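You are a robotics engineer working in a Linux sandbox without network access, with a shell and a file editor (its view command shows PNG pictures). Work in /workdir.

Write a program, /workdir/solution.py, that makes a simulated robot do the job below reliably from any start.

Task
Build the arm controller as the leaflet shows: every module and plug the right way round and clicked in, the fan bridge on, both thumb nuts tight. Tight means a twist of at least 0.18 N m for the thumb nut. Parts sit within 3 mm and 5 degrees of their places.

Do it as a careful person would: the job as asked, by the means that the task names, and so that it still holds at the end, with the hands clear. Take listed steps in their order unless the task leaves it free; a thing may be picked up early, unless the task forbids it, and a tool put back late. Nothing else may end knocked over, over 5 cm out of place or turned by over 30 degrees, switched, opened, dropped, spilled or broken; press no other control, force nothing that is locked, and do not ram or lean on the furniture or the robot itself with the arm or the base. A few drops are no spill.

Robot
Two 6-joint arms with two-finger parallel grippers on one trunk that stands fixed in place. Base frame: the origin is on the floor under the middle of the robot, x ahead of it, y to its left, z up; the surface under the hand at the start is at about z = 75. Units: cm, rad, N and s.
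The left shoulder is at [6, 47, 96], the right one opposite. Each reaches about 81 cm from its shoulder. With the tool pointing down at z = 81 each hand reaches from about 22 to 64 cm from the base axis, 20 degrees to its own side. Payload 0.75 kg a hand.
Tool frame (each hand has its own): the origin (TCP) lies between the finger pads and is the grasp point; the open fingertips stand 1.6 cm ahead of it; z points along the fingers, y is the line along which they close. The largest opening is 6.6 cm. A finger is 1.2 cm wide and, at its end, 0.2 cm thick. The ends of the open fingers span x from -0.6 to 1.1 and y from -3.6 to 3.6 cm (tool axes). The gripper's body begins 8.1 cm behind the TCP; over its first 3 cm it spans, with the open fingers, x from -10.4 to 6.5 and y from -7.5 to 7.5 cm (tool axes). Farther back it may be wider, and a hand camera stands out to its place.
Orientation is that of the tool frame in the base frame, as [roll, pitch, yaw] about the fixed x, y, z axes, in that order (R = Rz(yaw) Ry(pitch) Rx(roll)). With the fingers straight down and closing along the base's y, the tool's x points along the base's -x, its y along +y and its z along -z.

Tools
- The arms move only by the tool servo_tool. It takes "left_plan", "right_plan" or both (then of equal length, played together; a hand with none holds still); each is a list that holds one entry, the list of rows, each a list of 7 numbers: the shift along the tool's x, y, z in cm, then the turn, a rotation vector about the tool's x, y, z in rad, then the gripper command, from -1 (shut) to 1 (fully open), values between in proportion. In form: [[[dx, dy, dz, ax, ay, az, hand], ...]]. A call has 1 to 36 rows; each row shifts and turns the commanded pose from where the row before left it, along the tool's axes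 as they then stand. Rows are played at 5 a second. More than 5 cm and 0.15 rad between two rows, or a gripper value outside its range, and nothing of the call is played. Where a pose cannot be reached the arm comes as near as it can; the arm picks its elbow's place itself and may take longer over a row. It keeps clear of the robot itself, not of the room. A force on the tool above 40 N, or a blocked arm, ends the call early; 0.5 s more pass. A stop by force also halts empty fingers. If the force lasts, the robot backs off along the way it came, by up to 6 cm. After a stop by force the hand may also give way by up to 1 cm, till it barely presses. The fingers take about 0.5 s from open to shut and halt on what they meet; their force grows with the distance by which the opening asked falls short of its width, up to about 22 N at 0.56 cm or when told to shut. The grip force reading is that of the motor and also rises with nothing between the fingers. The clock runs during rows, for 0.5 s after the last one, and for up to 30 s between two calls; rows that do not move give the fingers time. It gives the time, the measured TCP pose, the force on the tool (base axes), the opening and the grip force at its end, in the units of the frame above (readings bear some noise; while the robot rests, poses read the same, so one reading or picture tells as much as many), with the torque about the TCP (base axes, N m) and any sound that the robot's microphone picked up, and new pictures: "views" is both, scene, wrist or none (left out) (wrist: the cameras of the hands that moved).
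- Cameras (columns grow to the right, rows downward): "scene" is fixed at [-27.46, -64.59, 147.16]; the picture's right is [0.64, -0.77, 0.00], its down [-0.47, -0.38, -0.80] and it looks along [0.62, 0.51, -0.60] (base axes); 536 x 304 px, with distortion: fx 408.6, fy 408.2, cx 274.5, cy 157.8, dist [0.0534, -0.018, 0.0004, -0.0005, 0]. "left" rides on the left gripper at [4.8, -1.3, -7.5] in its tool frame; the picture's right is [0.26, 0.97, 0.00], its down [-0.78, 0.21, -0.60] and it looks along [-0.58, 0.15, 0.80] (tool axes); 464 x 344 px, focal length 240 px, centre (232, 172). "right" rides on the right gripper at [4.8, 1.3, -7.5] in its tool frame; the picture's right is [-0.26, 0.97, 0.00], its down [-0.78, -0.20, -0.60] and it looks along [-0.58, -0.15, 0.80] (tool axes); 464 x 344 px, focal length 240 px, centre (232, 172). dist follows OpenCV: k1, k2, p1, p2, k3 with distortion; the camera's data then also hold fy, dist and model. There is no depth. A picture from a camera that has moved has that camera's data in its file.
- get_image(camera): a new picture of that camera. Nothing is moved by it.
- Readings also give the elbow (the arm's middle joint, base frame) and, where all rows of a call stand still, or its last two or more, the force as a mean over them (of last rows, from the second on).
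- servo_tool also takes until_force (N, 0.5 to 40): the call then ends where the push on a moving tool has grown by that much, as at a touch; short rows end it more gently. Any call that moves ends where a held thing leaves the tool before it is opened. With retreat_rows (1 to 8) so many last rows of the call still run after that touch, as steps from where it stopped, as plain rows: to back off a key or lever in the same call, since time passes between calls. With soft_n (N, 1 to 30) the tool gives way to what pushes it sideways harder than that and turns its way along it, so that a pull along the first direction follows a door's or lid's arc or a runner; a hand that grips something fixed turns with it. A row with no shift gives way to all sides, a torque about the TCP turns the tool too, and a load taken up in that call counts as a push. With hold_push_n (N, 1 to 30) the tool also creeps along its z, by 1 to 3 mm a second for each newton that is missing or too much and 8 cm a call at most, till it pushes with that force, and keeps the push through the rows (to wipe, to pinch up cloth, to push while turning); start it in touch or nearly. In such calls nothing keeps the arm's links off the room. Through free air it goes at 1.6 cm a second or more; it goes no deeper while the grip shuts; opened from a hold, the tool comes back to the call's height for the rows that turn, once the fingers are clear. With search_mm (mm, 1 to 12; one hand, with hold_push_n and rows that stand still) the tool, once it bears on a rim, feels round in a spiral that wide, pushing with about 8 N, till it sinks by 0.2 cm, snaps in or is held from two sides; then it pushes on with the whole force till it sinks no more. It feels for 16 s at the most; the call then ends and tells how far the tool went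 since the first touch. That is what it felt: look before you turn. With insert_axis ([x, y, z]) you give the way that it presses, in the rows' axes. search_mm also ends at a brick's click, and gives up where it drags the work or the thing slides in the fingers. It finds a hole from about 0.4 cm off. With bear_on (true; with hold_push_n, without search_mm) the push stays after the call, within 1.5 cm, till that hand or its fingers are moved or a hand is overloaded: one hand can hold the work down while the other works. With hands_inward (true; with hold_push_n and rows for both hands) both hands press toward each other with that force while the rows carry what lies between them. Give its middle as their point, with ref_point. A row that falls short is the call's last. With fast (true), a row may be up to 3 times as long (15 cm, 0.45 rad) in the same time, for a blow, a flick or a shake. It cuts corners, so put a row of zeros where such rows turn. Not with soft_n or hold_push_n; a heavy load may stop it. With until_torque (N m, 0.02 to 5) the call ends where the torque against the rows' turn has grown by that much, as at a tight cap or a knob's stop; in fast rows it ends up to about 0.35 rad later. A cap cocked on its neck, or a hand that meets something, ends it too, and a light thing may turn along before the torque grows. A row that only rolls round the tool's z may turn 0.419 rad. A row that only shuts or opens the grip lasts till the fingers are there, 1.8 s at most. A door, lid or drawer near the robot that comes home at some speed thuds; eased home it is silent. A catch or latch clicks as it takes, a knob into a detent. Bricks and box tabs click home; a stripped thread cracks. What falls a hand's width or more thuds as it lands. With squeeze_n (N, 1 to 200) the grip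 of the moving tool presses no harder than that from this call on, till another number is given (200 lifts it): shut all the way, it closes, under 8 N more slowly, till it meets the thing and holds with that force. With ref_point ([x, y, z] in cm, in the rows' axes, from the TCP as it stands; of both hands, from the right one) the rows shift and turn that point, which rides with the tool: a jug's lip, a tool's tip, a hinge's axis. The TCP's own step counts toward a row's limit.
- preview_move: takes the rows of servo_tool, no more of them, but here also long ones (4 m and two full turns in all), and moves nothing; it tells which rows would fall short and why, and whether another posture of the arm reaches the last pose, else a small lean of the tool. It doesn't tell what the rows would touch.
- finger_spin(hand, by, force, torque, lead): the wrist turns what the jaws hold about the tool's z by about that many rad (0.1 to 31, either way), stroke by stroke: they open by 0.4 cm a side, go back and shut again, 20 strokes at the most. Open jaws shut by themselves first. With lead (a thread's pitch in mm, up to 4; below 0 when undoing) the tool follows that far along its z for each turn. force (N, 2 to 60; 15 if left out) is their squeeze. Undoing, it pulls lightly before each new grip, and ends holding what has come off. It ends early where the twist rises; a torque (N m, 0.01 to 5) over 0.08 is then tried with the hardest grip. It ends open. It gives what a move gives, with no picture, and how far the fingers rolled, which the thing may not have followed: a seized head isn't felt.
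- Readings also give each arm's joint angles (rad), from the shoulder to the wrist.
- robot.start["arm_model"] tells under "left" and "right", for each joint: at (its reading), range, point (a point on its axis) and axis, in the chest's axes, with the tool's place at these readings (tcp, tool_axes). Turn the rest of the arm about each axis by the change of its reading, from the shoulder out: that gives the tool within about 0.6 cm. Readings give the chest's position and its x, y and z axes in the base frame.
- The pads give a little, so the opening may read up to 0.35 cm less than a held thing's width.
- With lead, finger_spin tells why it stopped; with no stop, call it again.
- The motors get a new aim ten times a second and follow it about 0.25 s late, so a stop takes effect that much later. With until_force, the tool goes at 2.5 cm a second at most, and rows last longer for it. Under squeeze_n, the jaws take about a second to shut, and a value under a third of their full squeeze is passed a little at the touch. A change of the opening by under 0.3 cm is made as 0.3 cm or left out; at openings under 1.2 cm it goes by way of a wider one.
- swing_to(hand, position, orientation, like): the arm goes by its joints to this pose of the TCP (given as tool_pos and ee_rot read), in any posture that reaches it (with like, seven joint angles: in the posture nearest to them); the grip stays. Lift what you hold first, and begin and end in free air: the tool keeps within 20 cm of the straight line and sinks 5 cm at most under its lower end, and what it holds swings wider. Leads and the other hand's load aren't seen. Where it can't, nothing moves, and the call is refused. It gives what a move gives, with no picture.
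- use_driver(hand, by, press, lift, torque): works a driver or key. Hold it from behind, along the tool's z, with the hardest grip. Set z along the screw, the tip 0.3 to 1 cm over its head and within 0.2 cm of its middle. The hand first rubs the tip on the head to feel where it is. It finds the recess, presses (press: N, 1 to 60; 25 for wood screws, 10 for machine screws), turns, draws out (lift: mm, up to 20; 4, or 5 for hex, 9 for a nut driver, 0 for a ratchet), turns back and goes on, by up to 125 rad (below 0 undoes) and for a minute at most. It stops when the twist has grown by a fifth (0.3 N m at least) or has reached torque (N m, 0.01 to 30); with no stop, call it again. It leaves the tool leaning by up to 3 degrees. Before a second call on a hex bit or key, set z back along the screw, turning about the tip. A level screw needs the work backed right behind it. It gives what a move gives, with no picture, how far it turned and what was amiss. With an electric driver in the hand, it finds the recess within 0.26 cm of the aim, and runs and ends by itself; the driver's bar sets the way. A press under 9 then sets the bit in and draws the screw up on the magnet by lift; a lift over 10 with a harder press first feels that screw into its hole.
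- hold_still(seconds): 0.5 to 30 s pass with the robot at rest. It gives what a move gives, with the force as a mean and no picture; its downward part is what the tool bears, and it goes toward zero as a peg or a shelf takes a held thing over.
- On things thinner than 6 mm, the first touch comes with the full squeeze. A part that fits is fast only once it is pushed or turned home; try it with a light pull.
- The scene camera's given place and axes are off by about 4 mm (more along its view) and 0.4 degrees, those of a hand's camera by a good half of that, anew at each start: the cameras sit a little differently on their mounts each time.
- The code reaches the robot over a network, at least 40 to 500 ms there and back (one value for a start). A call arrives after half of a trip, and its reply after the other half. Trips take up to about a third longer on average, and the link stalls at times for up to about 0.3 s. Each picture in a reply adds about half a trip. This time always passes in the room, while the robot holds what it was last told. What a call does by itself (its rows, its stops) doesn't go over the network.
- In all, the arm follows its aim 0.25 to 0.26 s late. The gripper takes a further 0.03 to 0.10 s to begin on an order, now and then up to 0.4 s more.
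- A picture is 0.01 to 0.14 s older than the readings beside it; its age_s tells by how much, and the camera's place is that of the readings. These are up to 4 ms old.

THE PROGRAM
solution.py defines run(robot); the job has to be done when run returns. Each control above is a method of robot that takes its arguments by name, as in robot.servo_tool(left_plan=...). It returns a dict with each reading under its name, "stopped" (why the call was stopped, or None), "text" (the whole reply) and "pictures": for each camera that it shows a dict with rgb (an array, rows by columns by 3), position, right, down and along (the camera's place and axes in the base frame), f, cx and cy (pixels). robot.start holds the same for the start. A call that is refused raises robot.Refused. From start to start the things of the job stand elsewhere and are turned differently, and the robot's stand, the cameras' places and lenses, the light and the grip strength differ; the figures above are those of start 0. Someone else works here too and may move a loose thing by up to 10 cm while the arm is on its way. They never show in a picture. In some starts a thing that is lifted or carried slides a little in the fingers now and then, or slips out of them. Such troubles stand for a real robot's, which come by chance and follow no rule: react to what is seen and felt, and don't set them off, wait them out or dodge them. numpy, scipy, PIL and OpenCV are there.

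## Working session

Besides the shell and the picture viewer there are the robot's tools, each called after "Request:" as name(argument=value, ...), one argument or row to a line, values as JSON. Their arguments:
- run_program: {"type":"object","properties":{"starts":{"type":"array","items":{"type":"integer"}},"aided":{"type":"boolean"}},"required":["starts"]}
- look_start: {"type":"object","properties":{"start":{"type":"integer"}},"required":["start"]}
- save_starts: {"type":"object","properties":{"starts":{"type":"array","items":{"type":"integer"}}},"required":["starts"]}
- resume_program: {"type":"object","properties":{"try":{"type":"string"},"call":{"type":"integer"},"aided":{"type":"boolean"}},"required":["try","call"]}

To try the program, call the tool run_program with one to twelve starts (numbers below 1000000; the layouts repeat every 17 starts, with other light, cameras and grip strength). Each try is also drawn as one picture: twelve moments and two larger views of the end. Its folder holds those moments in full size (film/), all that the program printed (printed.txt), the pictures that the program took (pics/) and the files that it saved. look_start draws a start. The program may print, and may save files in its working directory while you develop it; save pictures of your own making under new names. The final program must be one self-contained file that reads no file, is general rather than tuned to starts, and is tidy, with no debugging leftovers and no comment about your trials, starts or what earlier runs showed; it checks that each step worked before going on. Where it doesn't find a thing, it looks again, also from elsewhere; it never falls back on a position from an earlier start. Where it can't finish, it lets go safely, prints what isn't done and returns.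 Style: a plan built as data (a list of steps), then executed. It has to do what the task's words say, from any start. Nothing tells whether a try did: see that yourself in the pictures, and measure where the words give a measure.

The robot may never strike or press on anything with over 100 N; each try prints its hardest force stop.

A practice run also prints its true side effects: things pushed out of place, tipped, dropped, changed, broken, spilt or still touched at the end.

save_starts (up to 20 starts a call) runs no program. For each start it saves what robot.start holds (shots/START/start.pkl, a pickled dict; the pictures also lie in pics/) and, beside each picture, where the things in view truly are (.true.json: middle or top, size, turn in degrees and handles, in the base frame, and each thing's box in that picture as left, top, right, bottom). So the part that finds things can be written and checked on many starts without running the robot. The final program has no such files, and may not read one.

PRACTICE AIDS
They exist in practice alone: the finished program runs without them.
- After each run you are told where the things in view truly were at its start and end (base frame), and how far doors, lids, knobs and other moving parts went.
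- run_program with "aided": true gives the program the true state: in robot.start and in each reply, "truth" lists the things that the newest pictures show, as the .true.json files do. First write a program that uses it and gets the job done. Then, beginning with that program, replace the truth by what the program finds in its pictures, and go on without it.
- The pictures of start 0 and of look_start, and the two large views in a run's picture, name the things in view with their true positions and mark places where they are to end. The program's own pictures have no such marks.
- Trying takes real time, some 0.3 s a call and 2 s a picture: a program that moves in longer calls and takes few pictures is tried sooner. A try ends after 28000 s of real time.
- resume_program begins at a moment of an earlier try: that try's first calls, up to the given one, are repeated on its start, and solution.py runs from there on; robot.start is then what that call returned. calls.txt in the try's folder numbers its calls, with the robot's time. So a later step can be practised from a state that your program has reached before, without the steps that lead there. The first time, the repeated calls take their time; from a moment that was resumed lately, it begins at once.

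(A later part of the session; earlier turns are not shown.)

```bash
cd /workdir && cat src/c_models.py && cat ed.py build.py x4_drop.py hooks.py t34.py
```

```text
# ---------------------------------------------------------------- the kit
# Each thing's origin is the middle of its underside; its axes are the board's once it is in place:
# x from the drivers toward the processor, y toward the BASE socket.

BLACK, DARK, STEEL = (22, 22, 25), (48, 48, 52), (175, 175, 178)
TABLE_GREY, TRAY_BLUE, BOARD_GREEN = (165, 162, 165), (90, 145, 178), (42, 100, 68)
PCB_TOP, SOCKET_TOP, POST_TOP, STUD_TOP = 1.72, 2.14, 4.66, 6.0
PCB_SIZE, TRAY_SIZE = np.array([11.04, 17.36]), np.array([20.9, 49.9])
TABLE, TRAY_FLOOR = 75.0, 0.4

SOCKETS = {                                       # middle and size of the opening
    'processor': (2.625, 3.62, 2.14, 4.97),
    'regulator': (2.63, -2.21, 1.96, 3.15),
    'relay': (3.64, -6.61, 1.35, 1.72),
    'BASE': (-2.50, 5.435, 1.94, 1.555),
    'LIFT': (-2.50, 1.715, 1.94, 1.555),
    'GRIP': (-2.50, -2.00, 1.94, 1.555),
    'inner terminal': (-0.80, -5.62, 1.14, 2.05),
    'outer terminal': (-4.30, -6.21, 1.14, 2.05),
}
STUDS = {'first stud': (0.83, 7.835), 'second stud': (0.83, -7.835)}


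def board_shape():
    solids = [box((85, 85, 95), 0, 0, 12, 18.4, 0.2, 1.12, 0.15), box(BOARD_GREEN, 0, 0, *PCB_SIZE, PCB_TOP - 0.16, PCB_TOP)]
    solids += [cylinder(STEEL, x, y, 0.24, PCB_TOP, PCB_TOP + 0.005, 12) for x in (-5.09, 5.09) for y in (-8.12, 8.12)]
    for socket in SOCKETS.values():
        solids += walls(DARK, *socket, 0.135, PCB_TOP, SOCKET_TOP)
    for i, (x, y) in enumerate(STUDS.values()):
        solids += [cylinder((45, 70 + i, 20), x, y, 0.57, PCB_TOP, POST_TOP, 6, np.pi / 6),
                   cylinder((150, 125 + i, 35), x, y, 0.57, POST_TOP, POST_TOP + 0.005, 6, np.pi / 6),
                   cylinder((150, 150 + i, 150), x, y, 0.27, POST_TOP, STUD_TOP, 12)]
    lettering = [(4.8, 3.75, 7.3), (-4.45, 5.6, 2.3), (-4.45, 1.8, 2.3), (-4.45, -1.95, 2.3)]
    return Shape(solids + [box(None, x, y, 0.6, length, PCB_TOP, PCB_TOP + 0.003) for x, y, length in lettering])


def tray_shape():
    inner = TRAY_SIZE - 0.64
    return Shape([box(TRAY_BLUE, 0, 0, *inner, TRAY_FLOOR - 0.01, TRAY_FLOOR), box(TABLE_GREY, 0, 0, 70, 100, -0.01, 0)]
                 + walls((80, 135, 170), 0, 0, *inner, 0.32, 0, 0.98))


def processor_shape():
    return Shape([box(DARK, 0, 0, 1.9, 4.7, 0, 0.8), box((90, 45, 125), 0, 0, 2.42, 5.19, 0.8, 0.94),
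                  box(STEEL, 0, -0.19, 1.98, 2.38, 0.94, 1.88), box((176, 176, 178), 0, -2.085, 0.86, 0.73, 0.94, 1.28),
                  box(DARK, 0.3, 1.8, 0.76, 0.76, 0.94, 1.13), box((180, 175, 170), -0.7, 1.9, 0.35, 0.49, 0.94, 1.2)])


def regulator_shape():
    return Shape([box(DARK, 0, 0, 1.7, 2.9, 0, 0.8), box((35, 55, 130), 0, 0, 2.23, 3.4, 0.8, 0.92),
                  box((65, 65, 70), 0, 0.7, 1.29, 1.31, 0.92, 1.82, 0.12)]
                 + [cylinder(STEEL, x, -0.895, 0.4, 0.92, 1.9) for x in (-0.495, 0.495)])


def relay_shape():
    return Shape([box(DARK, 0, 0, 1.08, 1.45, 0, 0.75), box((225, 135, 40), 0, 0, 1.57, 1.965, 0.75, 2.35)])


def driver_shape(colour):
    fin, bed = tuple(0.95 * np.array(colour)), tuple(0.5 * np.array(colour))
    return Shape([box(DARK, 0, 0, 1.65, 1.35, 0, 0.8), box(colour, 0, 0, 2.2, 1.81, 0.8, 0.94),
                  box(bed, 0.305, 0, 1.385, 1.38, 0.94, 1.23), box(DARK, -0.73, 0.4, 0.29, 0.375, 0.94, 1.13),
                  cylinder(STEEL, -0.75, -0.4, 0.21, 0.94, 1.15, 12)]
                 + [box(fin, 0.305, 0.313 * i, 1.385, 0.128, 1.23, 2.2) for i in range(-2, 3)])


def plug_shape():
    poles = (-0.75, -0.25, 0.25, 0.75)
    return Shape([box((35, 120, 65), 0, 0, 0.9, 1.75, 0, 0.76), box((60, 165, 95), 0, 0, 1.36, 2.16, 0.76, 2.2)]
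                 + [cylinder(STEEL, 0.21, y, 0.185, 2.2, 2.205, 12) for y in poles]
                 + [box(BLACK, -0.68, y, 0.02, 0.295, 1.09, 1.51) for y in poles])


def bridge_shape():
    return Shape([box((30, 135, 215), 0, 0, 4.4, 18.0, 0, 0.36), box(DARK, 0, 0, 3.97, 3.94, 0.36, 1.56, 0.2),
                  cylinder((30, 30, 36), 0, 0, 1.865, 1.56, 1.562, 24), cylinder((70, 70, 76), 0, 0, 0.71, 1.56, 1.564)]
                 + [cylinder((35, 75, 110), 0, y, 0.37, 0.36, 0.365) for y in (-7.84, 7.84)])


def nut_shape():
    top = [((175, 138, 45), 1.305), ((145, 105, 22), 1.245), ((175, 138, 46), 0.385), (BLACK, 0.335)]
    underside = [((110, 80, 20), 0.75), ((165, 130, 40), 0.69), (BLACK, 0.335)]
    return Shape([cylinder((165, 130, 45), 0, 0, 1.305, 0.42, 1.35, 32), cylinder((160, 125, 30), 0, 0, 0.75, 0.01, 0.42)]
                 + [cylinder(colour, 0, 0, radius, 1.35, 1.353 + 0.003 * i, 32) for i, (colour, radius) in enumerate(top)]
                 + [cylinder(colour, 0, 0, radius, 0.006 - 0.003 * i, 0.01) for i, (colour, radius) in enumerate(underside)],
                 sheen=(65, 90, 55))


# A grip is the fingertips' place on the part, the heading of the line across the jaws and the part's width there.
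# Symmetry tells how often a part looks the same in a full turn; 0 is round.
Kind = namedtuple('Kind', 'name count symmetry shape grips')
DRIVER_GRIPS = [((0.3, 0, 1.36), 0, 1.4)]
KIT = [
    Kind('processor', 1, 1, processor_shape(), [((0, -0.19, 1.15), 90, 2.0)]),
    Kind('regulator', 1, 1, regulator_shape(), [((0, 0.55, 1.15), 90, 1.4)]),
    Kind('relay', 1, 2, relay_shape(), [((0, 0, 1.2), 0, 2.0), ((0, 0, 1.2), 90, 1.6)]),
    Kind('red driver', 1, 1, driver_shape((160, 35, 35)), DRIVER_GRIPS),
    Kind('yellow driver', 1, 1, driver_shape((185, 150, 35)), DRIVER_GRIPS),
    Kind('white driver', 1, 1, driver_shape((175, 175, 180)), DRIVER_GRIPS),
    Kind('terminal plug', 2, 1, plug_shape(), [((0, 0, 1.2), 0, 2.2), ((0, 0, 1.2), 90, 1.4)]),
    Kind('fan bridge', 1, 2, bridge_shape(), [((0, 0, 0.7), 0, 4.0), ((0, 0, 0.7), 90, 4.0)]),
    Kind('thumb nut', 2, 0, nut_shape(), [((0, 0, 0.55), angle, 2.6) for angle in (0, 45, 90, 135)]),
]


def postures(kind, lean=(0, 0)):
    """For each face that a part can lie on, the upright one first, its poses at enough headings."""
    faces = [turn(), turn(x=np.pi), turn(y=np.pi / 2), turn(x=np.pi / 2), turn(y=-np.pi / 2), turn(x=-np.pi / 2)]
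    steps = 4 * int(np.ceil(1.75 * kind.shape.radius))
    for i, face in enumerate(faces[:(3, 6, 4)[kind.symmetry]]):
        count = steps if i > 1 or any(lean) else steps // kind.symmetry if kind.symmetry else 1
        if np.ptp(apply(face, kind.shape.points)[:, 2]) < 4:
            yield [kind.shape.resting(turn(z=2 * np.pi * step / steps) @ turn(*lean) @ face) for step in range(count)]


def finger_shape(side):
    """A finger and its carrier in the tool's axes, with the jaws shut."""
    def section(z, x0, x1, y0, y1):
        return np.array([(x1, y1, z), (x0, y1, z), (x0, y0, z), (x1, y0, z)])

    carrier = np.array([(1.9, -3.8), (2.45, -4.2), (2.75, -4.8), (2.7, -5.4), (2.2, -6.0), (2.1, -8.1), (-1.5, -8.1), (-1.5, -3.8)])
    solids = [(section(-6.0, -2.8, 2.32, 0.7, 3.55), section(1.5, -0.13, 0.82, 0, 0.3)),
              (np.insert(carrier, 1, 3.6, 1), np.insert(carrier, 1, 0.6, 1))]
    return Shape([(None, (a * [1, side, 1])[::side], (b * [1, side, 1])[::side]) for a, b in solids])


BARE_FLOOR = Shape([box(TRAY_BLUE, 0, 0, 100, 100, -0.01, 0)])
FINGERS = {side: finger_shape(side) for side in (-1, 1)}
FINGERTIP = np.array([0.35, 0.0, 1.5])
PALM_POINTS = np.vstack([lattice((-10.4, -7.5, -7.8), (6.5, 7.5, -7.8), 1.5), lattice((-10.4, -7.5, -11.1), (6.5, 7.5, -11.1), 17.0),
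                         cylinder(None, 0, 0, 6.5, -20, -20, 8)[1]])
FINGER_EDGES = np.array([[(0.58, 0, 1.496), (0.06, 0, 1.506)],
                         [(-0.258, 0.035, 1.148), (-1.576, 0.392, -2.549)],
                         [(0.865, 0.407, 1.253), (1.362, 1.468, -1.2)]])


def finger_points(finger):
    shank = np.linspace(finger.points[4:8], finger.points[:4], 20)
    return np.vstack([*shank, *(shank + np.roll(shank, 1, 1)) / 2, finger.points[8:]])


FINGER_POINTS = {side: finger_points(finger) for side, finger in FINGERS.items()}


def open_fingers(opening):
    """Points on the outside of both fingers, in the tool's axes."""
    return np.vstack([points + (0, side * opening / 2, 0) for side, points in FINGER_POINTS.items()])
def sub(f,a,b):
    f=f if f.startswith('/') else '/workdir/src/'+f
    s=open(f).read(); assert s.count(a)==1,(f,s.count(a),a); open(f,'w').write(s.replace(a,b))
import glob,sys
text=''.join(open(f).read() for f in sorted(glob.glob('/workdir/src/*.py')))
if 'final' not in sys.argv: text+=open('/workdir/hooks.py').read()
for extra in sys.argv[1:]:
    if extra.endswith('.py'): text+=open(extra).read()
compile(text,'solution.py','exec'); open('/workdir/solution.py','w').write(text)

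# ---- development only: let a carried part fall now and then, to test the recovery
_move = Arm.move
def _dropping_move(arm, *goals, **k):
    rng = _S.setdefault('rng', np.random.default_rng(int(abs(arm.robot.start['left_tool_pos'][0] * 1000 + arm.robot.start['right_tool_pos'][1] * 77))))
    part = arm.load
    if part and len(goals) > 5 and _S.get('drops', 0) < 4 and part.name not in _S.setdefault('dropped', []) and rng.random() < _S.get('chance', 0.4):
        n = int(rng.integers(1, len(goals) - 1)); _S['drops'] = _S.get('drops', 0) + 1; _S['dropped'].append(part.name)
        _move(arm, *goals[:n], **k)
        _p('## TEST DROP', part.name, '%d/%d' % (n, len(goals)), 'at', apply(inverse(_S['bench'].board.pose), part.middle))
        arm.load = None; arm.jaws(arm.width + 1.5); arm.load = part; arm.jaws(0.0)
        goals = goals[n:]
    return _move(arm, *goals, **k)
Arm.move = _dropping_move


# ================================================================ development hooks
import pickle as _pk, time as _tm, sys as _sys
np.set_printoptions(precision=2, suppress=True, linewidth=200)
_LOG = open('log.txt', 'w', buffering=1); _V = []; _S = dict(bench=None, calls=0, t=0)
def _p(*a): print(*a, file=_LOG)
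def _vec(T): v = to_vector(T); return np.r_[v[:3] * 10, np.degrees(v[3:])].round(1)
def _wrap(owner, name, after=None, before=None):
    f = owner[name] if isinstance(owner, dict) else getattr(owner, name)
    def g(*a, **k):
        s = None
        try: s = before(*a, **k) if before else None
        except SystemError: raise
        except Exception as e: _p('HOOK', name, repr(e))
        r = f(*a, **k)
        try: after and after(r, s, *a, **k)
        except SystemError: raise
        except Exception as e: _p('HOOK', name, repr(e))
        return r
    owner.__setitem__(name, g) if isinstance(owner, dict) else setattr(owner, name, g)
def _looked(v, s, b, arm):
    _V.append(dict(f=v.focal, c=v.centre, pose=v.pose, tool=arm.pose, w=arm.width, arm=arm.name, board=b.calibration.pose,
                   things=[(t.name, t.pose if t.known else None) for t in [b.tray, b.board] + b.parts]))
    _S['view'] = v
def _refresh(*a, **k):
    b = _S['bench']
    if _V: _V[-1]['things'] = [(t.name, t.pose if t.known else None) for t in [b.tray, b.board] + b.parts]
def _noted(r, s, arm, reply):
    _S['t'] = reply.get('time_s', 0); _S['calls'] += 1
    if _S['t'] > _S.get('cap', 4500): raise SystemError('dev time cap')
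    x = [l for l in reply['text'].split('\n') if not l.startswith(('left_', 'right_', 'chest', 'time')) and l.strip() and 'joints allow' not in l and 'stops so far' not in l and 'head pan' not in l]
    if x and reply is not arm.robot.start: _p('      !', _S['calls'], x, 'F', arm.force, 'T', arm.twist)
_G = globals()
_wrap(Bench, '__init__', lambda r, s, b, robot: _S.update(bench=b))
_wrap(Bench, 'look', _looked)
_wrap(Bench, 'fit_board', lambda r, s, b, v: _p('  look %d %s board %.2f' % (len(_V), v.arm.name, r.agreement), _vec(inverse(v.arm.pose) @ r.motion @ v.arm.pose), 'sd', (np.sqrt(np.diag(r.doubt)) * [10, 10, 10, 57, 57, 57]).round(1)[:3]))
_wrap(_G, 'judge', lambda r, s, *a, **k: _S.update(score=r.score, share=r.share))
_wrap(Bench, 'follow', lambda r, s, b, v, part, *a: (a or not part.known) and (_p('    follow', part.name, '%.2f %.2f' % (_S.get('score', 0), _S.get('share', 0)), _vec(inverse(s) @ part.pose) if part.known else 'LOST'), _refresh()), lambda b, v, part, *a: part.pose)
_wrap(Bench, 'take_stock', lambda r, s, b, v, *a: ([_p('    found', p.name, _vec(inverse(b.board.pose) @ p.pose)) for p in s if p.known], r and _p('    hunches', [(k.name, round(x.score, 2), apply(x.pose, k.shape.middle).round(1).tolist()) for x, k in r]), _refresh()), lambda b, v, *a: [p for p in b.parts if not p.known])
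_wrap(_G, 'check_way_round', lambda r, s, b, v, part: abs(heading(inverse(s) @ part.pose)) > .3 and _p('    TURNED', part.name, _vec(inverse(s) @ part.pose)), lambda b, v, part: part.pose)
_wrap(_G, 'take_hold', lambda r, s, b, part, h: _p('  holds w %.2f' % h.arm.width, _vec(h.grip @ part.local)) if r else _p('  LIES OTHERWISE'),
      lambda b, part, h: _p('pick', part.name, h.arm.name, 'across', h.grip[:3, 1].round(1), 'tilt %.2f' % -np.arcsin((part.pose @ h.grip)[2, 0] * -1), 'MAKESHIFT' * h.makeshift, 'at', part.pose[:3, 3], 'call', _S['calls']) or _S.update(grip=h.grip))
_wrap(Planner, 'best_route', lambda r, s, pl, seats: _p('  route', pl.part.name, '%.1f' % r.strain, r.hold and r.hold.arm.name, '' if r.spot is None else 'spot %s up %s' % (r.spot[:2, 3], r.spot[2, :3]), '%.1fs' % (_tm.process_time() - s)), lambda *a: _tm.process_time())
_wrap(_G, 'look_in_hand', lambda r, s, b, arm, **k: (_p('    in hand', _vec(_S['grip'] @ arm.load.local), '|', *_S.pop('fits')), _refresh()))
_wrap(_G, 'inspect', lambda r, s, b, arm, part, seat, d: (_p('    inspect', part.name, '%.2f %.2f' % (_S['score'], _S['share']), _vec(inverse(seat) @ part.local)), _refresh()))
_wrap(Arm, 'note', _noted)
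_wrap(_G, 'settle', lambda r, s, sc, kind, place: _p('    settle', kind.name, len(sc), '%.2f' % r.score, r.pose is not None and (apply(r.pose, kind.shape.middle), r.pose[2, :3])))
_wrap(Bench, 'identify', lambda r, s, b, v, place: r[0].score > 0.2 and _p('      identify', r[1].name, '%.2f' % r[0].score, place))
_wrap(Bench, 'examine', _refresh)
_wrap(_G, 'locate', lambda r, s, v, o, m, origin, d, *a: any(d is x for x in GRASP_DOUBTS) and _S.setdefault('fits', []).append('%.2f %s' % (r.agreement, _vec(inverse(origin) @ r.motion @ origin)[[0, 2, 4]])))
_wrap(Arm, 'wring', lambda r, s, *a: _p('    wring', r))
_wrap(Bench, 'travel', lambda r, s, b, arm, *a: arm.load and _p('    carried %d rows, top %.1f' % (_S['rows'], _S['top']), 'off', ((arm.pose - a[0])[:3, 3] * 10).round(0)))
_wrap(Arm, 'move', None, lambda arm, *g, **k: _S.update(rows=len(g), top=max(p[2, 3] for p in g) - FLOOR))
_wrap(Arm, 'ease', lambda r, s, arm, goal, pts, *a, **k: _p('    ease %d steps, left %.2f' % (_S['calls'] - s, r), ((apply(arm.pose, pts) - apply(goal, pts)).mean(0)[:2] * 10).round(1), 'F', arm.force), lambda *a, **k: _S['calls'])
_wrap(Arm, 'withdraw', lambda r, s, arm, start, h: _p('    withdraw %d steps' % (_S['calls'] - s), 'worst %.1f' % _S['worst']), lambda arm, start, h: _S.update(worst=0, line=apply(start, FINGERTIP)) or _S['calls'])
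_wrap(Arm, 'nudge', lambda r, s, arm, *a, **k: 'line' in _S and _S.update(worst=max(_S['worst'], 10 * norm((apply(arm.pose, FINGERTIP) - _S['line'])[:2]))))
_wrap(Arm, 'press', lambda r, s, arm, l: _p('    press %d steps' % (_S['calls'] - s[0]), 'click' if arm.clicked else 'NO CLICK', 'F', arm.force, 'moved', ((arm.pose - s[1])[:3, 3] * 10).round(1)), lambda arm, l: (_S['calls'], arm.pose))
_wrap(Arm, 'roll', lambda r, s, arm, angle, *a, **k: _p('    roll %.2f -> %.2f T %.3f' % (s[0], arm.angles[5], arm.twist), 'F', arm.force, 'w', arm.width, 'moved', ((arm.pose - s[1])[:3, 3] * 10).round(1)), lambda arm, *a, **k: (arm.angles[5], arm.pose))
_wrap(_G, 'carry_out', None, lambda b, action, args: _p('==', action.__name__, args, 't %.0f' % _S['t']))
_print, _run = print, run
def print(*a, **k):
    _print(*a, **k)
    if not k: _print('##', *a, file=_LOG)
def run(robot):
    try: _G.get('experiment', lambda robot: False)(robot) or _run(robot)
    except SystemError as e: print(e)
    except Exception as e:
        import traceback; _p(traceback.format_exc()); print('CRASH', repr(e)[:200])
    finally: _pk.dump(_V, open('log.pkl', 'wb')); _print('cpu %.0f' % _tm.process_time(), 'looks', len(_V))
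_wrap(Arm, 'centre', lambda r, s, arm, goal, pt: _p('    centre %d steps' % (_S['calls'] - s[0]), 'from', s[1], 'to', (apply(inverse(_S['bench'].board.pose) @ arm.pose, pt)[2]).round(2), ((apply(arm.pose, pt) - apply(goal, pt)) * 10).round(1)), lambda arm, goal, pt: (_S['calls'], (apply(inverse(_S['bench'].board.pose) @ arm.pose, pt)[2]).round(2)))
def _cstep(r, s, arm, *a, **k):
    if 'cgoal' in _S: _S['ctrace'].append(np.r_[(apply(arm.pose, _S['cpt']) - _S['cgoal']) * 10, arm.force[2], np.degrees(arm.angles - joint_angles(arm.name, arm.aim))[:5] * 10].round(0).astype(int).tolist())
_wrap(Arm, 'nudge', _cstep)
_wrap(Arm, 'centre', lambda r, s, arm, g, pt: (_S.pop('cgoal'), len(_S['ctrace']) > 12 and _p('      trace', _S['ctrace'])), lambda arm, g, pt: _S.update(cgoal=apply(g, pt), cpt=pt, ctrace=[]))
import glob,re,sys,numpy as np
BX={0:37.7,2:37.7,1:42.7,4:42.7,3:32.7,5:27.7,6:32.7,10:32.7,14:32.7,7:32.7,8:37.7,11:37.7,15:37.7,9:32.7,13:32.7,12:42.7,16:42.7}
for run in sorted(sum((glob.glob('runs/'+p+'*') for p in sys.argv[1:]),[])):
    try: L=[re.sub(' +',' ',l.strip()) for l in open(run+'/log.txt')]
    except OSError: continue
    s=int(run.split('start')[1].split('_')[0]); tx=BX[s%17]+2.8
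    for i,l in enumerate(L):
        if l.startswith('route') and 'spot' in l:
            x,y=map(float,re.findall(r'-?\d+\.?\d*',l.split('spot')[1])[:2])
            if x-tx<-10: print(run[5:],'%.1f'%(x-tx),l[:70],'| next:',L[i+1][:50])
```

```bash
cd /workdir && python3 t34.py 03 04 | head -60; ls shots | head -80; cat shots/0/pics/*scene*.true.json 2>/dev/null | head -c 1500; ls shots/0 shots/0/pics
```

```text
031_start16 -14.2 route regulator 25.4 right spot [31.28 -1.87] up [-0.98 0.06 0.21] 0.8 | next: pick regulator right across [ 0. -1. 0.] tilt 0.30
031_start16 -14.1 route regulator 24.1 right spot [31.35 -1.87] up [-0.97 0.05 0.23] 0.8 | next: pick regulator right across [ 0. -1. -0.] tilt 0.3
031_start16 -14.2 route regulator 29.7 right spot [31.34 -1.87] up [-0.99 0.01 0.12] 0.4 | next: pick regulator right across [-0. -1. -0.] tilt 0.3
031_start16 -14.1 route regulator 28.9 right spot [31.35 -1.87] up [-0.99 0.02 0.13] 0.4 | next: pick regulator right across [ 0. -1. -0.] tilt 0.3
031_start16 -14.2 route regulator 24.1 right spot [31.34 -1.86] up [-0.98 0.06 0.21] 0.9 | next: pick regulator right across [-0. -1. -0.] tilt 0.3
031_start16 -14.2 route regulator 24.3 right spot [31.34 -1.86] up [-0.98 0.03 0.18] 0.7 | next: pick regulator right across [-0. -1. -0.] tilt 0.3
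031_start16 -14.2 route regulator 24.6 right spot [31.33 -1.86] up [-0.98 0.07 0.2 ] 0.7 | next: pick regulator right across [ 0. -1. -0.] tilt 0.3
031_start16 -14.2 route regulator 23.8 right spot [31.33 -1.85] up [-0.97 0.05 0.23] 0.8 | next: pick regulator right across [ 0. -1. 0.] tilt 0.30
031_start16 -14.2 route regulator 23.9 right spot [31.34 -1.85] up [-0.97 0.06 0.22] 0.8 | next: pick regulator right across [-0. -1. -0.] tilt 0.3
031_start16 -14.2 route regulator 25.4 right spot [31.32 -1.85] up [-0.98 0.05 0.19] 0.7 | next: pick regulator right across [-0. -1. -0.] tilt 0.3
031_start16 -14.2 route regulator 24.5 right spot [31.32 -1.85] up [-0.98 0.06 0.18] 0.7 | next: pick regulator right across [-0. -1. -0.] tilt 0.3
031_start16 -14.2 route regulator 30.5 right spot [31.33 -1.87] up [-1. 0. 0.06] 0.4s | next: pick regulator right across [ 0. -1. -0.] tilt 0.3
031_start16 -14.2 route regulator 25.4 right spot [31.32 -1.85] up [-0.98 0.03 0.18] 0.8 | next: pick regulator right across [ 0. -1. -0.] tilt 0.3
031_start16 -14.2 route regulator 24.3 right spot [31.29 -1.85] up [-0.98 0.05 0.19] 0.7 | next: pick regulator right across [ 0. -1. -0.] tilt 0.3
031_start16 -14.2 route regulator 25.5 right spot [31.26 -1.85] up [-0.98 0.05 0.17] 0.7 | next: pick regulator right across [ 0. -1. -0.] tilt 0.3
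031_start16 -14.2 route regulator 25.5 right spot [31.27 -1.86] up [-0.99 0.04 0.16] 0.7 | next: pick regulator right across [-0. -1. 0.] tilt 0.30
031_start16 -14.2 route regulator 25.6 right spot [31.26 -1.85] up [-0.98 0.04 0.18] 0.8 | next: pick regulator right across [ 0. -1. 0.] tilt 0.30
031_start16 -14.9 route regulator 24.6 right spot [30.64 -1.52] up [-0.98 0.05 0.17] 0.7 | next: pick regulator right across [-0. 1. 0.] tilt -0.30
032_start18 -12.7 route regulator 20.2 right spot [32.78 -1.39] up [0. 0. 1.] 0.5s | next: pick regulator right across [ 1. -0. 0.] tilt 0.36
032_start18 -14.4 route fan bridge 23.0 left spot [31.15 10.54] up [-0. 0. 1.] 0.5s | next: pick fan bridge left across [0. 1. 0.] tilt -0.00 
032_start21 -13.7 route thumb nut 14.5 right spot [31.82 -3.2 ] up [0. 0. 1.] 1.8s | next: route thumb nut 2.9 left 0.6s
032_start28 -13.0 route thumb nut 14.3 right spot [27.51 -4.72] up [0. 0. 1.] 1.9s | next: route thumb nut 1.6 left 0.7s
032_start29 -13.3 route thumb nut 14.6 right spot [32.18 -2.34] up [0. 0. 1.] 1.7s | next: route thumb nut 13.5 right spot [32.18 -2.34] up [
032_start29 -13.3 route thumb nut 13.5 right spot [32.18 -2.34] up [0. 0. 1.] 1.9s | next: pick thumb nut right across [-0.7 -0.7 0. ] tilt -
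032_start29 -14.8 route thumb nut 14.0 right spot [30.67 2.14] up [0. 0. 1.] 1.9s | next: route thumb nut 1.5 left 0.6s
036_start208 -13.6 route thumb nut 13.3 right spot [31.85 -1.68] up [0. 0. 1.] 0.8s | next: route thumb nut 2.8 left 0.7s
036_start256 -14.2 route thumb nut 14.1 right spot [31.25 -3.2 ] up [0. 0. 1.] 0.8s | next: route thumb nut 3.0 left 0.7s
036_start34 -13.5 route thumb nut 13.9 right spot [27. -4.08] up [0. 0. 1.] 1.0s | next: route thumb nut 13.0 right spot [27. -4.08] up [0.
036_start34 -13.5 route thumb nut 13.0 right spot [27. -4.08] up [0. 0. 1.] 1.3s | next: pick thumb nut right across [ 1. -0. 0.] tilt 0.00
036_start34 -13.5 route thumb nut 12.8 right spot [27.02 0.42] up [0. 0. 1.] 1.8s | next: route thumb nut 1.3 left 0.6s
036_start46 -13.3 route thumb nut 13.7 right spot [32.17 -2.32] up [0. 0. 1.] 1.3s | next: route thumb nut 13.0 right spot [32.17 -2.32] up [
036_start46 -13.3 route thumb nut 13.0 right spot [32.17 -2.32] up [0. 0. 1.] 1.4s | next: pick thumb nut right across [ 1. -0. 0.] tilt -0.0
036_start46 -14.9 route thumb nut 13.3 right spot [30.63 2.18] up [0. 0. 1.] 0.8s | next: route thumb nut 1.3 left 0.7s
036_start46 -13.4 route thumb nut 35.6 right spot [32.15 -2.31] up [0. 0. 1.] 1.0s | next: route thumb nut 6.9 left spot [45.6 17.21] up [-0.
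036_start46 -13.3 route thumb nut 13.8 right spot [32.17 -2.3 ] up [0. 0. 1.] 0.8s | next: route thumb nut 0.3 left 0.4s
036_start50 -14.2 route thumb nut 14.6 right spot [31.26 -2.17] up [0. 0. 1.] 1.0s | next: route thumb nut 13.0 right spot [32.76 -2.17] up [
036_start50 -12.7 route thumb nut 13.0 right spot [32.76 -2.17] up [0. 0. 1.] 1.1s | next: pick thumb nut right across [ 1. -0. 0.] tilt 0.00
036_start50 -14.3 route thumb nut 14.0 right spot [31.22 2.32] up [0. 0. 1.] 0.8s | next: route thumb nut 1.3 left 0.7s
038_start306 -13.5 route thumb nut 14.2 right spot [27.01 -1.09] up [0. 0. 1.] 0.8s | next: route thumb nut 13.0 right spot [27.01 -1.09] up [
038_start306 -13.5 route thumb nut 13.0 right spot [27.01 -1.09] up [0. 0. 1.] 1.0s | next: pick thumb nut right across [ 1. -0. 0.] tilt 0.00
038_start306 -13.5 route thumb nut 13.1 right spot [27.02 3.4 ] up [0. 0. 1.] 0.8s | next: route thumb nut 1.3 left 0.7s
038_start306 -13.5 route thumb nut 13.7 right spot [27.01 -4.1 ] up [0. 0. 1.] 0.8s | next: route thumb nut inf None 2.3s
038_start307 -14.6 route thumb nut 13.6 right spot [30.95 -3.34] up [0. 0. 1.] 1.1s | next: route thumb nut 3.2 left 0.4s
038_start310 -13.6 route thumb nut 13.5 right spot [31.93 -3.32] up [0. 0. 1.] 1.0s | next: route thumb nut 2.8 left 0.7s
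038_start318 -13.5 route thumb nut 14.1 right spot [32.05 -2.35] up [0. 0. 1.] 0.8s | next: route thumb nut 13.0 right spot [32.05 -2.35] up [
038_start318 -13.5 route thumb nut 13.0 right spot [32.05 -2.35] up [0. 0. 1.] 1.0s | next: pick thumb nut right across [ 1. -0. 0.] tilt 0.00
038_start318 -15.0 route thumb nut 13.2 right spot [30.53 2.15] up [0. 0. 1.] 0.8s | next: route thumb nut 1.3 left 0.7s
038_start322 -14.1 route thumb nut 14.6 right spot [31.37 -2.19] up [0. 0. 1.] 0.9s | next: route thumb nut 13.0 right spot [32.87 -2.18] up [
038_start322 -12.6 route thumb nut 13.0 right spot [32.87 -2.18] up [0. 0. 1.] 1.0s | next: pick thumb nut right across [ 1. -0. 0.] tilt 0.00
038_start322 -14.2 route thumb nut 14.3 right spot [31.33 2.31] up [0. 0. 1.] 0.8s | next: route thumb nut 1.3 left 0.6s
039_start340 -13.5 route thumb nut 14.2 right spot [27.01 3.33] up [0. 0. 1.] 0.8s | next: route thumb nut 13.1 right spot [27.01 3.33] up [0
039_start340 -13.5 route thumb nut 13.1 right spot [27.01 3.33] up [0. 0. 1.] 1.2s | next: pick thumb nut right across [ 1. -0. 0.] tilt 0.00
039_start340 -13.5 route thumb nut 17.1 right spot [27.04 7.82] up [0. 0. 1.] 0.8s | next: route thumb nut 1.3 left 0.5s
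039_start341 -13.1 route thumb nut 13.2 right spot [32.41 -1.75] up [0. 0. 1.] 0.7s | next: route thumb nut 2.9 left 0.5s
039_start342 -13.2 route thumb nut 13.9 right spot [27.34 -4.1 ] up [0. 0. 1.] 0.6s | next: route thumb nut 13.0 right spot [27.34 -4.1 ] up [
039_start342 -13.2 route thumb nut 13.0 right spot [27.34 -4.1 ] up [0. 0. 1.] 0.8s | next: pick thumb nut right across [ 1. -0. 0.] tilt 0.00
039_start342 -13.2 route thumb nut 13.0 right spot [27.32 0.39] up [0. 0. 1.] 0.6s | next: route thumb nut 1.3 left 0.5s
039_start344 -13.5 route thumb nut 13.4 right spot [32.02 -1.7 ] up [0. 0. 1.] 0.7s | next: route thumb nut 2.7 left 0.5s
039_start352 -13.4 route thumb nut 14.1 right spot [32.12 -2.07] up [0. 0. 1.] 0.8s | next: route thumb nut 13.0 right spot [32.12 -2.07] up [
039_start352 -13.4 route thumb nut 13.0 right spot [32.12 -2.07] up [0. 0. 1.] 0.9s | next: pick thumb nut right across [ 1. -0. 0.] tilt 0.00
0
1
10
105
11
12
122
13
139
14
15
16
2
20
200
201
202
203
204
205
206
207
208
209
210
211
212
213
214
215
216
217
218
219
220
221
222
223
224
225
226
227
228
229
230
231
232
233
234
235
236
237
238
239
240
241
242
243
244
245
246
247
248
249
250
251
252
253
254
255
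256
257
258
3
37
39
4
5
54
6
{"time_s": 0.0, "things": [{"name": "fan bridge", "centre": [48.2, 5.0, 76.2], "size": [18.0, 4.4, 1.6], "yaw": -90.0, "tilt": 0, "foot_top_z": [75.4, 77.0], "box": [229, 129, 283, 158]}, {"name": "processor module", "centre": [46.5, 23.0, 76.3], "size": [5.2, 2.4, 1.9], "yaw": -90.0, "tilt": 0, "foot_top_z": [75.4, 77.3], "box": [202, 119, 218, 128]}, {"name": "regulator module", "centre": [47.5, -9.0, 76.4], "size": [3.4, 2.2, 1.9], "yaw": -90.0, "tilt": 0, "foot_top_z": [75.4, 77.3], "box": [283, 154, 297, 165]}, {"name": "relay", "centre": [47.5, -16.0, 76.6], "size": [2.0, 1.6, 2.4], "yaw": -90.0, "tilt": 0, "foot_top_z": [75.4, 77.8]}, {"name": "driver module", "centre": [40.0, 18.5, 76.5], "size": [1.8, 2.2, 2.2], "yaw": -90.0, "tilt": 0, "foot_top_z": [75.4, 77.6], "box": [200, 132, 209, 141]}, {"name": "driver module", "centre": [40.0, 25.5, 76.5], "size": [1.8, 2.2, 2.2], "yaw": -90.0, "tilt": 0, "foot_top_z": [75.4, 77.6], "box": [185, 124, 194, 133]}, {"name": "driver module", "centre": [33.5, 18.5, 76.5], "size": [1.8, 2.2, 2.2], "yaw": -90.0, "tilt": 0, "foot_top_z": [75.4, 77.6], "box": [184, 141, 194, 150]}, {"name": "terminal plug", "centre": [33.0, -8.5, 76.5], "size": [2.2, 1.4, 2.2], "yaw": -90.0, "tilt": 0, "foot_top_z": [75.4, 77.6], "box": [251, 178, 261, 189]}, {"name": "terminal plug", "centre": [33.0, -15.5, 76.5], "size": [2.2, 1.4, 2.2], "yaw": -90.0, "tilt": 0, "foot_top_z": [75.4, 77.6], "box": [271, 189, 281, 200]}, {"name": "thumb nut", "centreshots/0:
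pics
start.pkl

shots/0/pics:
000_left.json
000_left.png
000_left.true.json
000_right.json
000_right.png
000_right.true.json
000_scene.json
000_scene.png
000_scene.true.json
```

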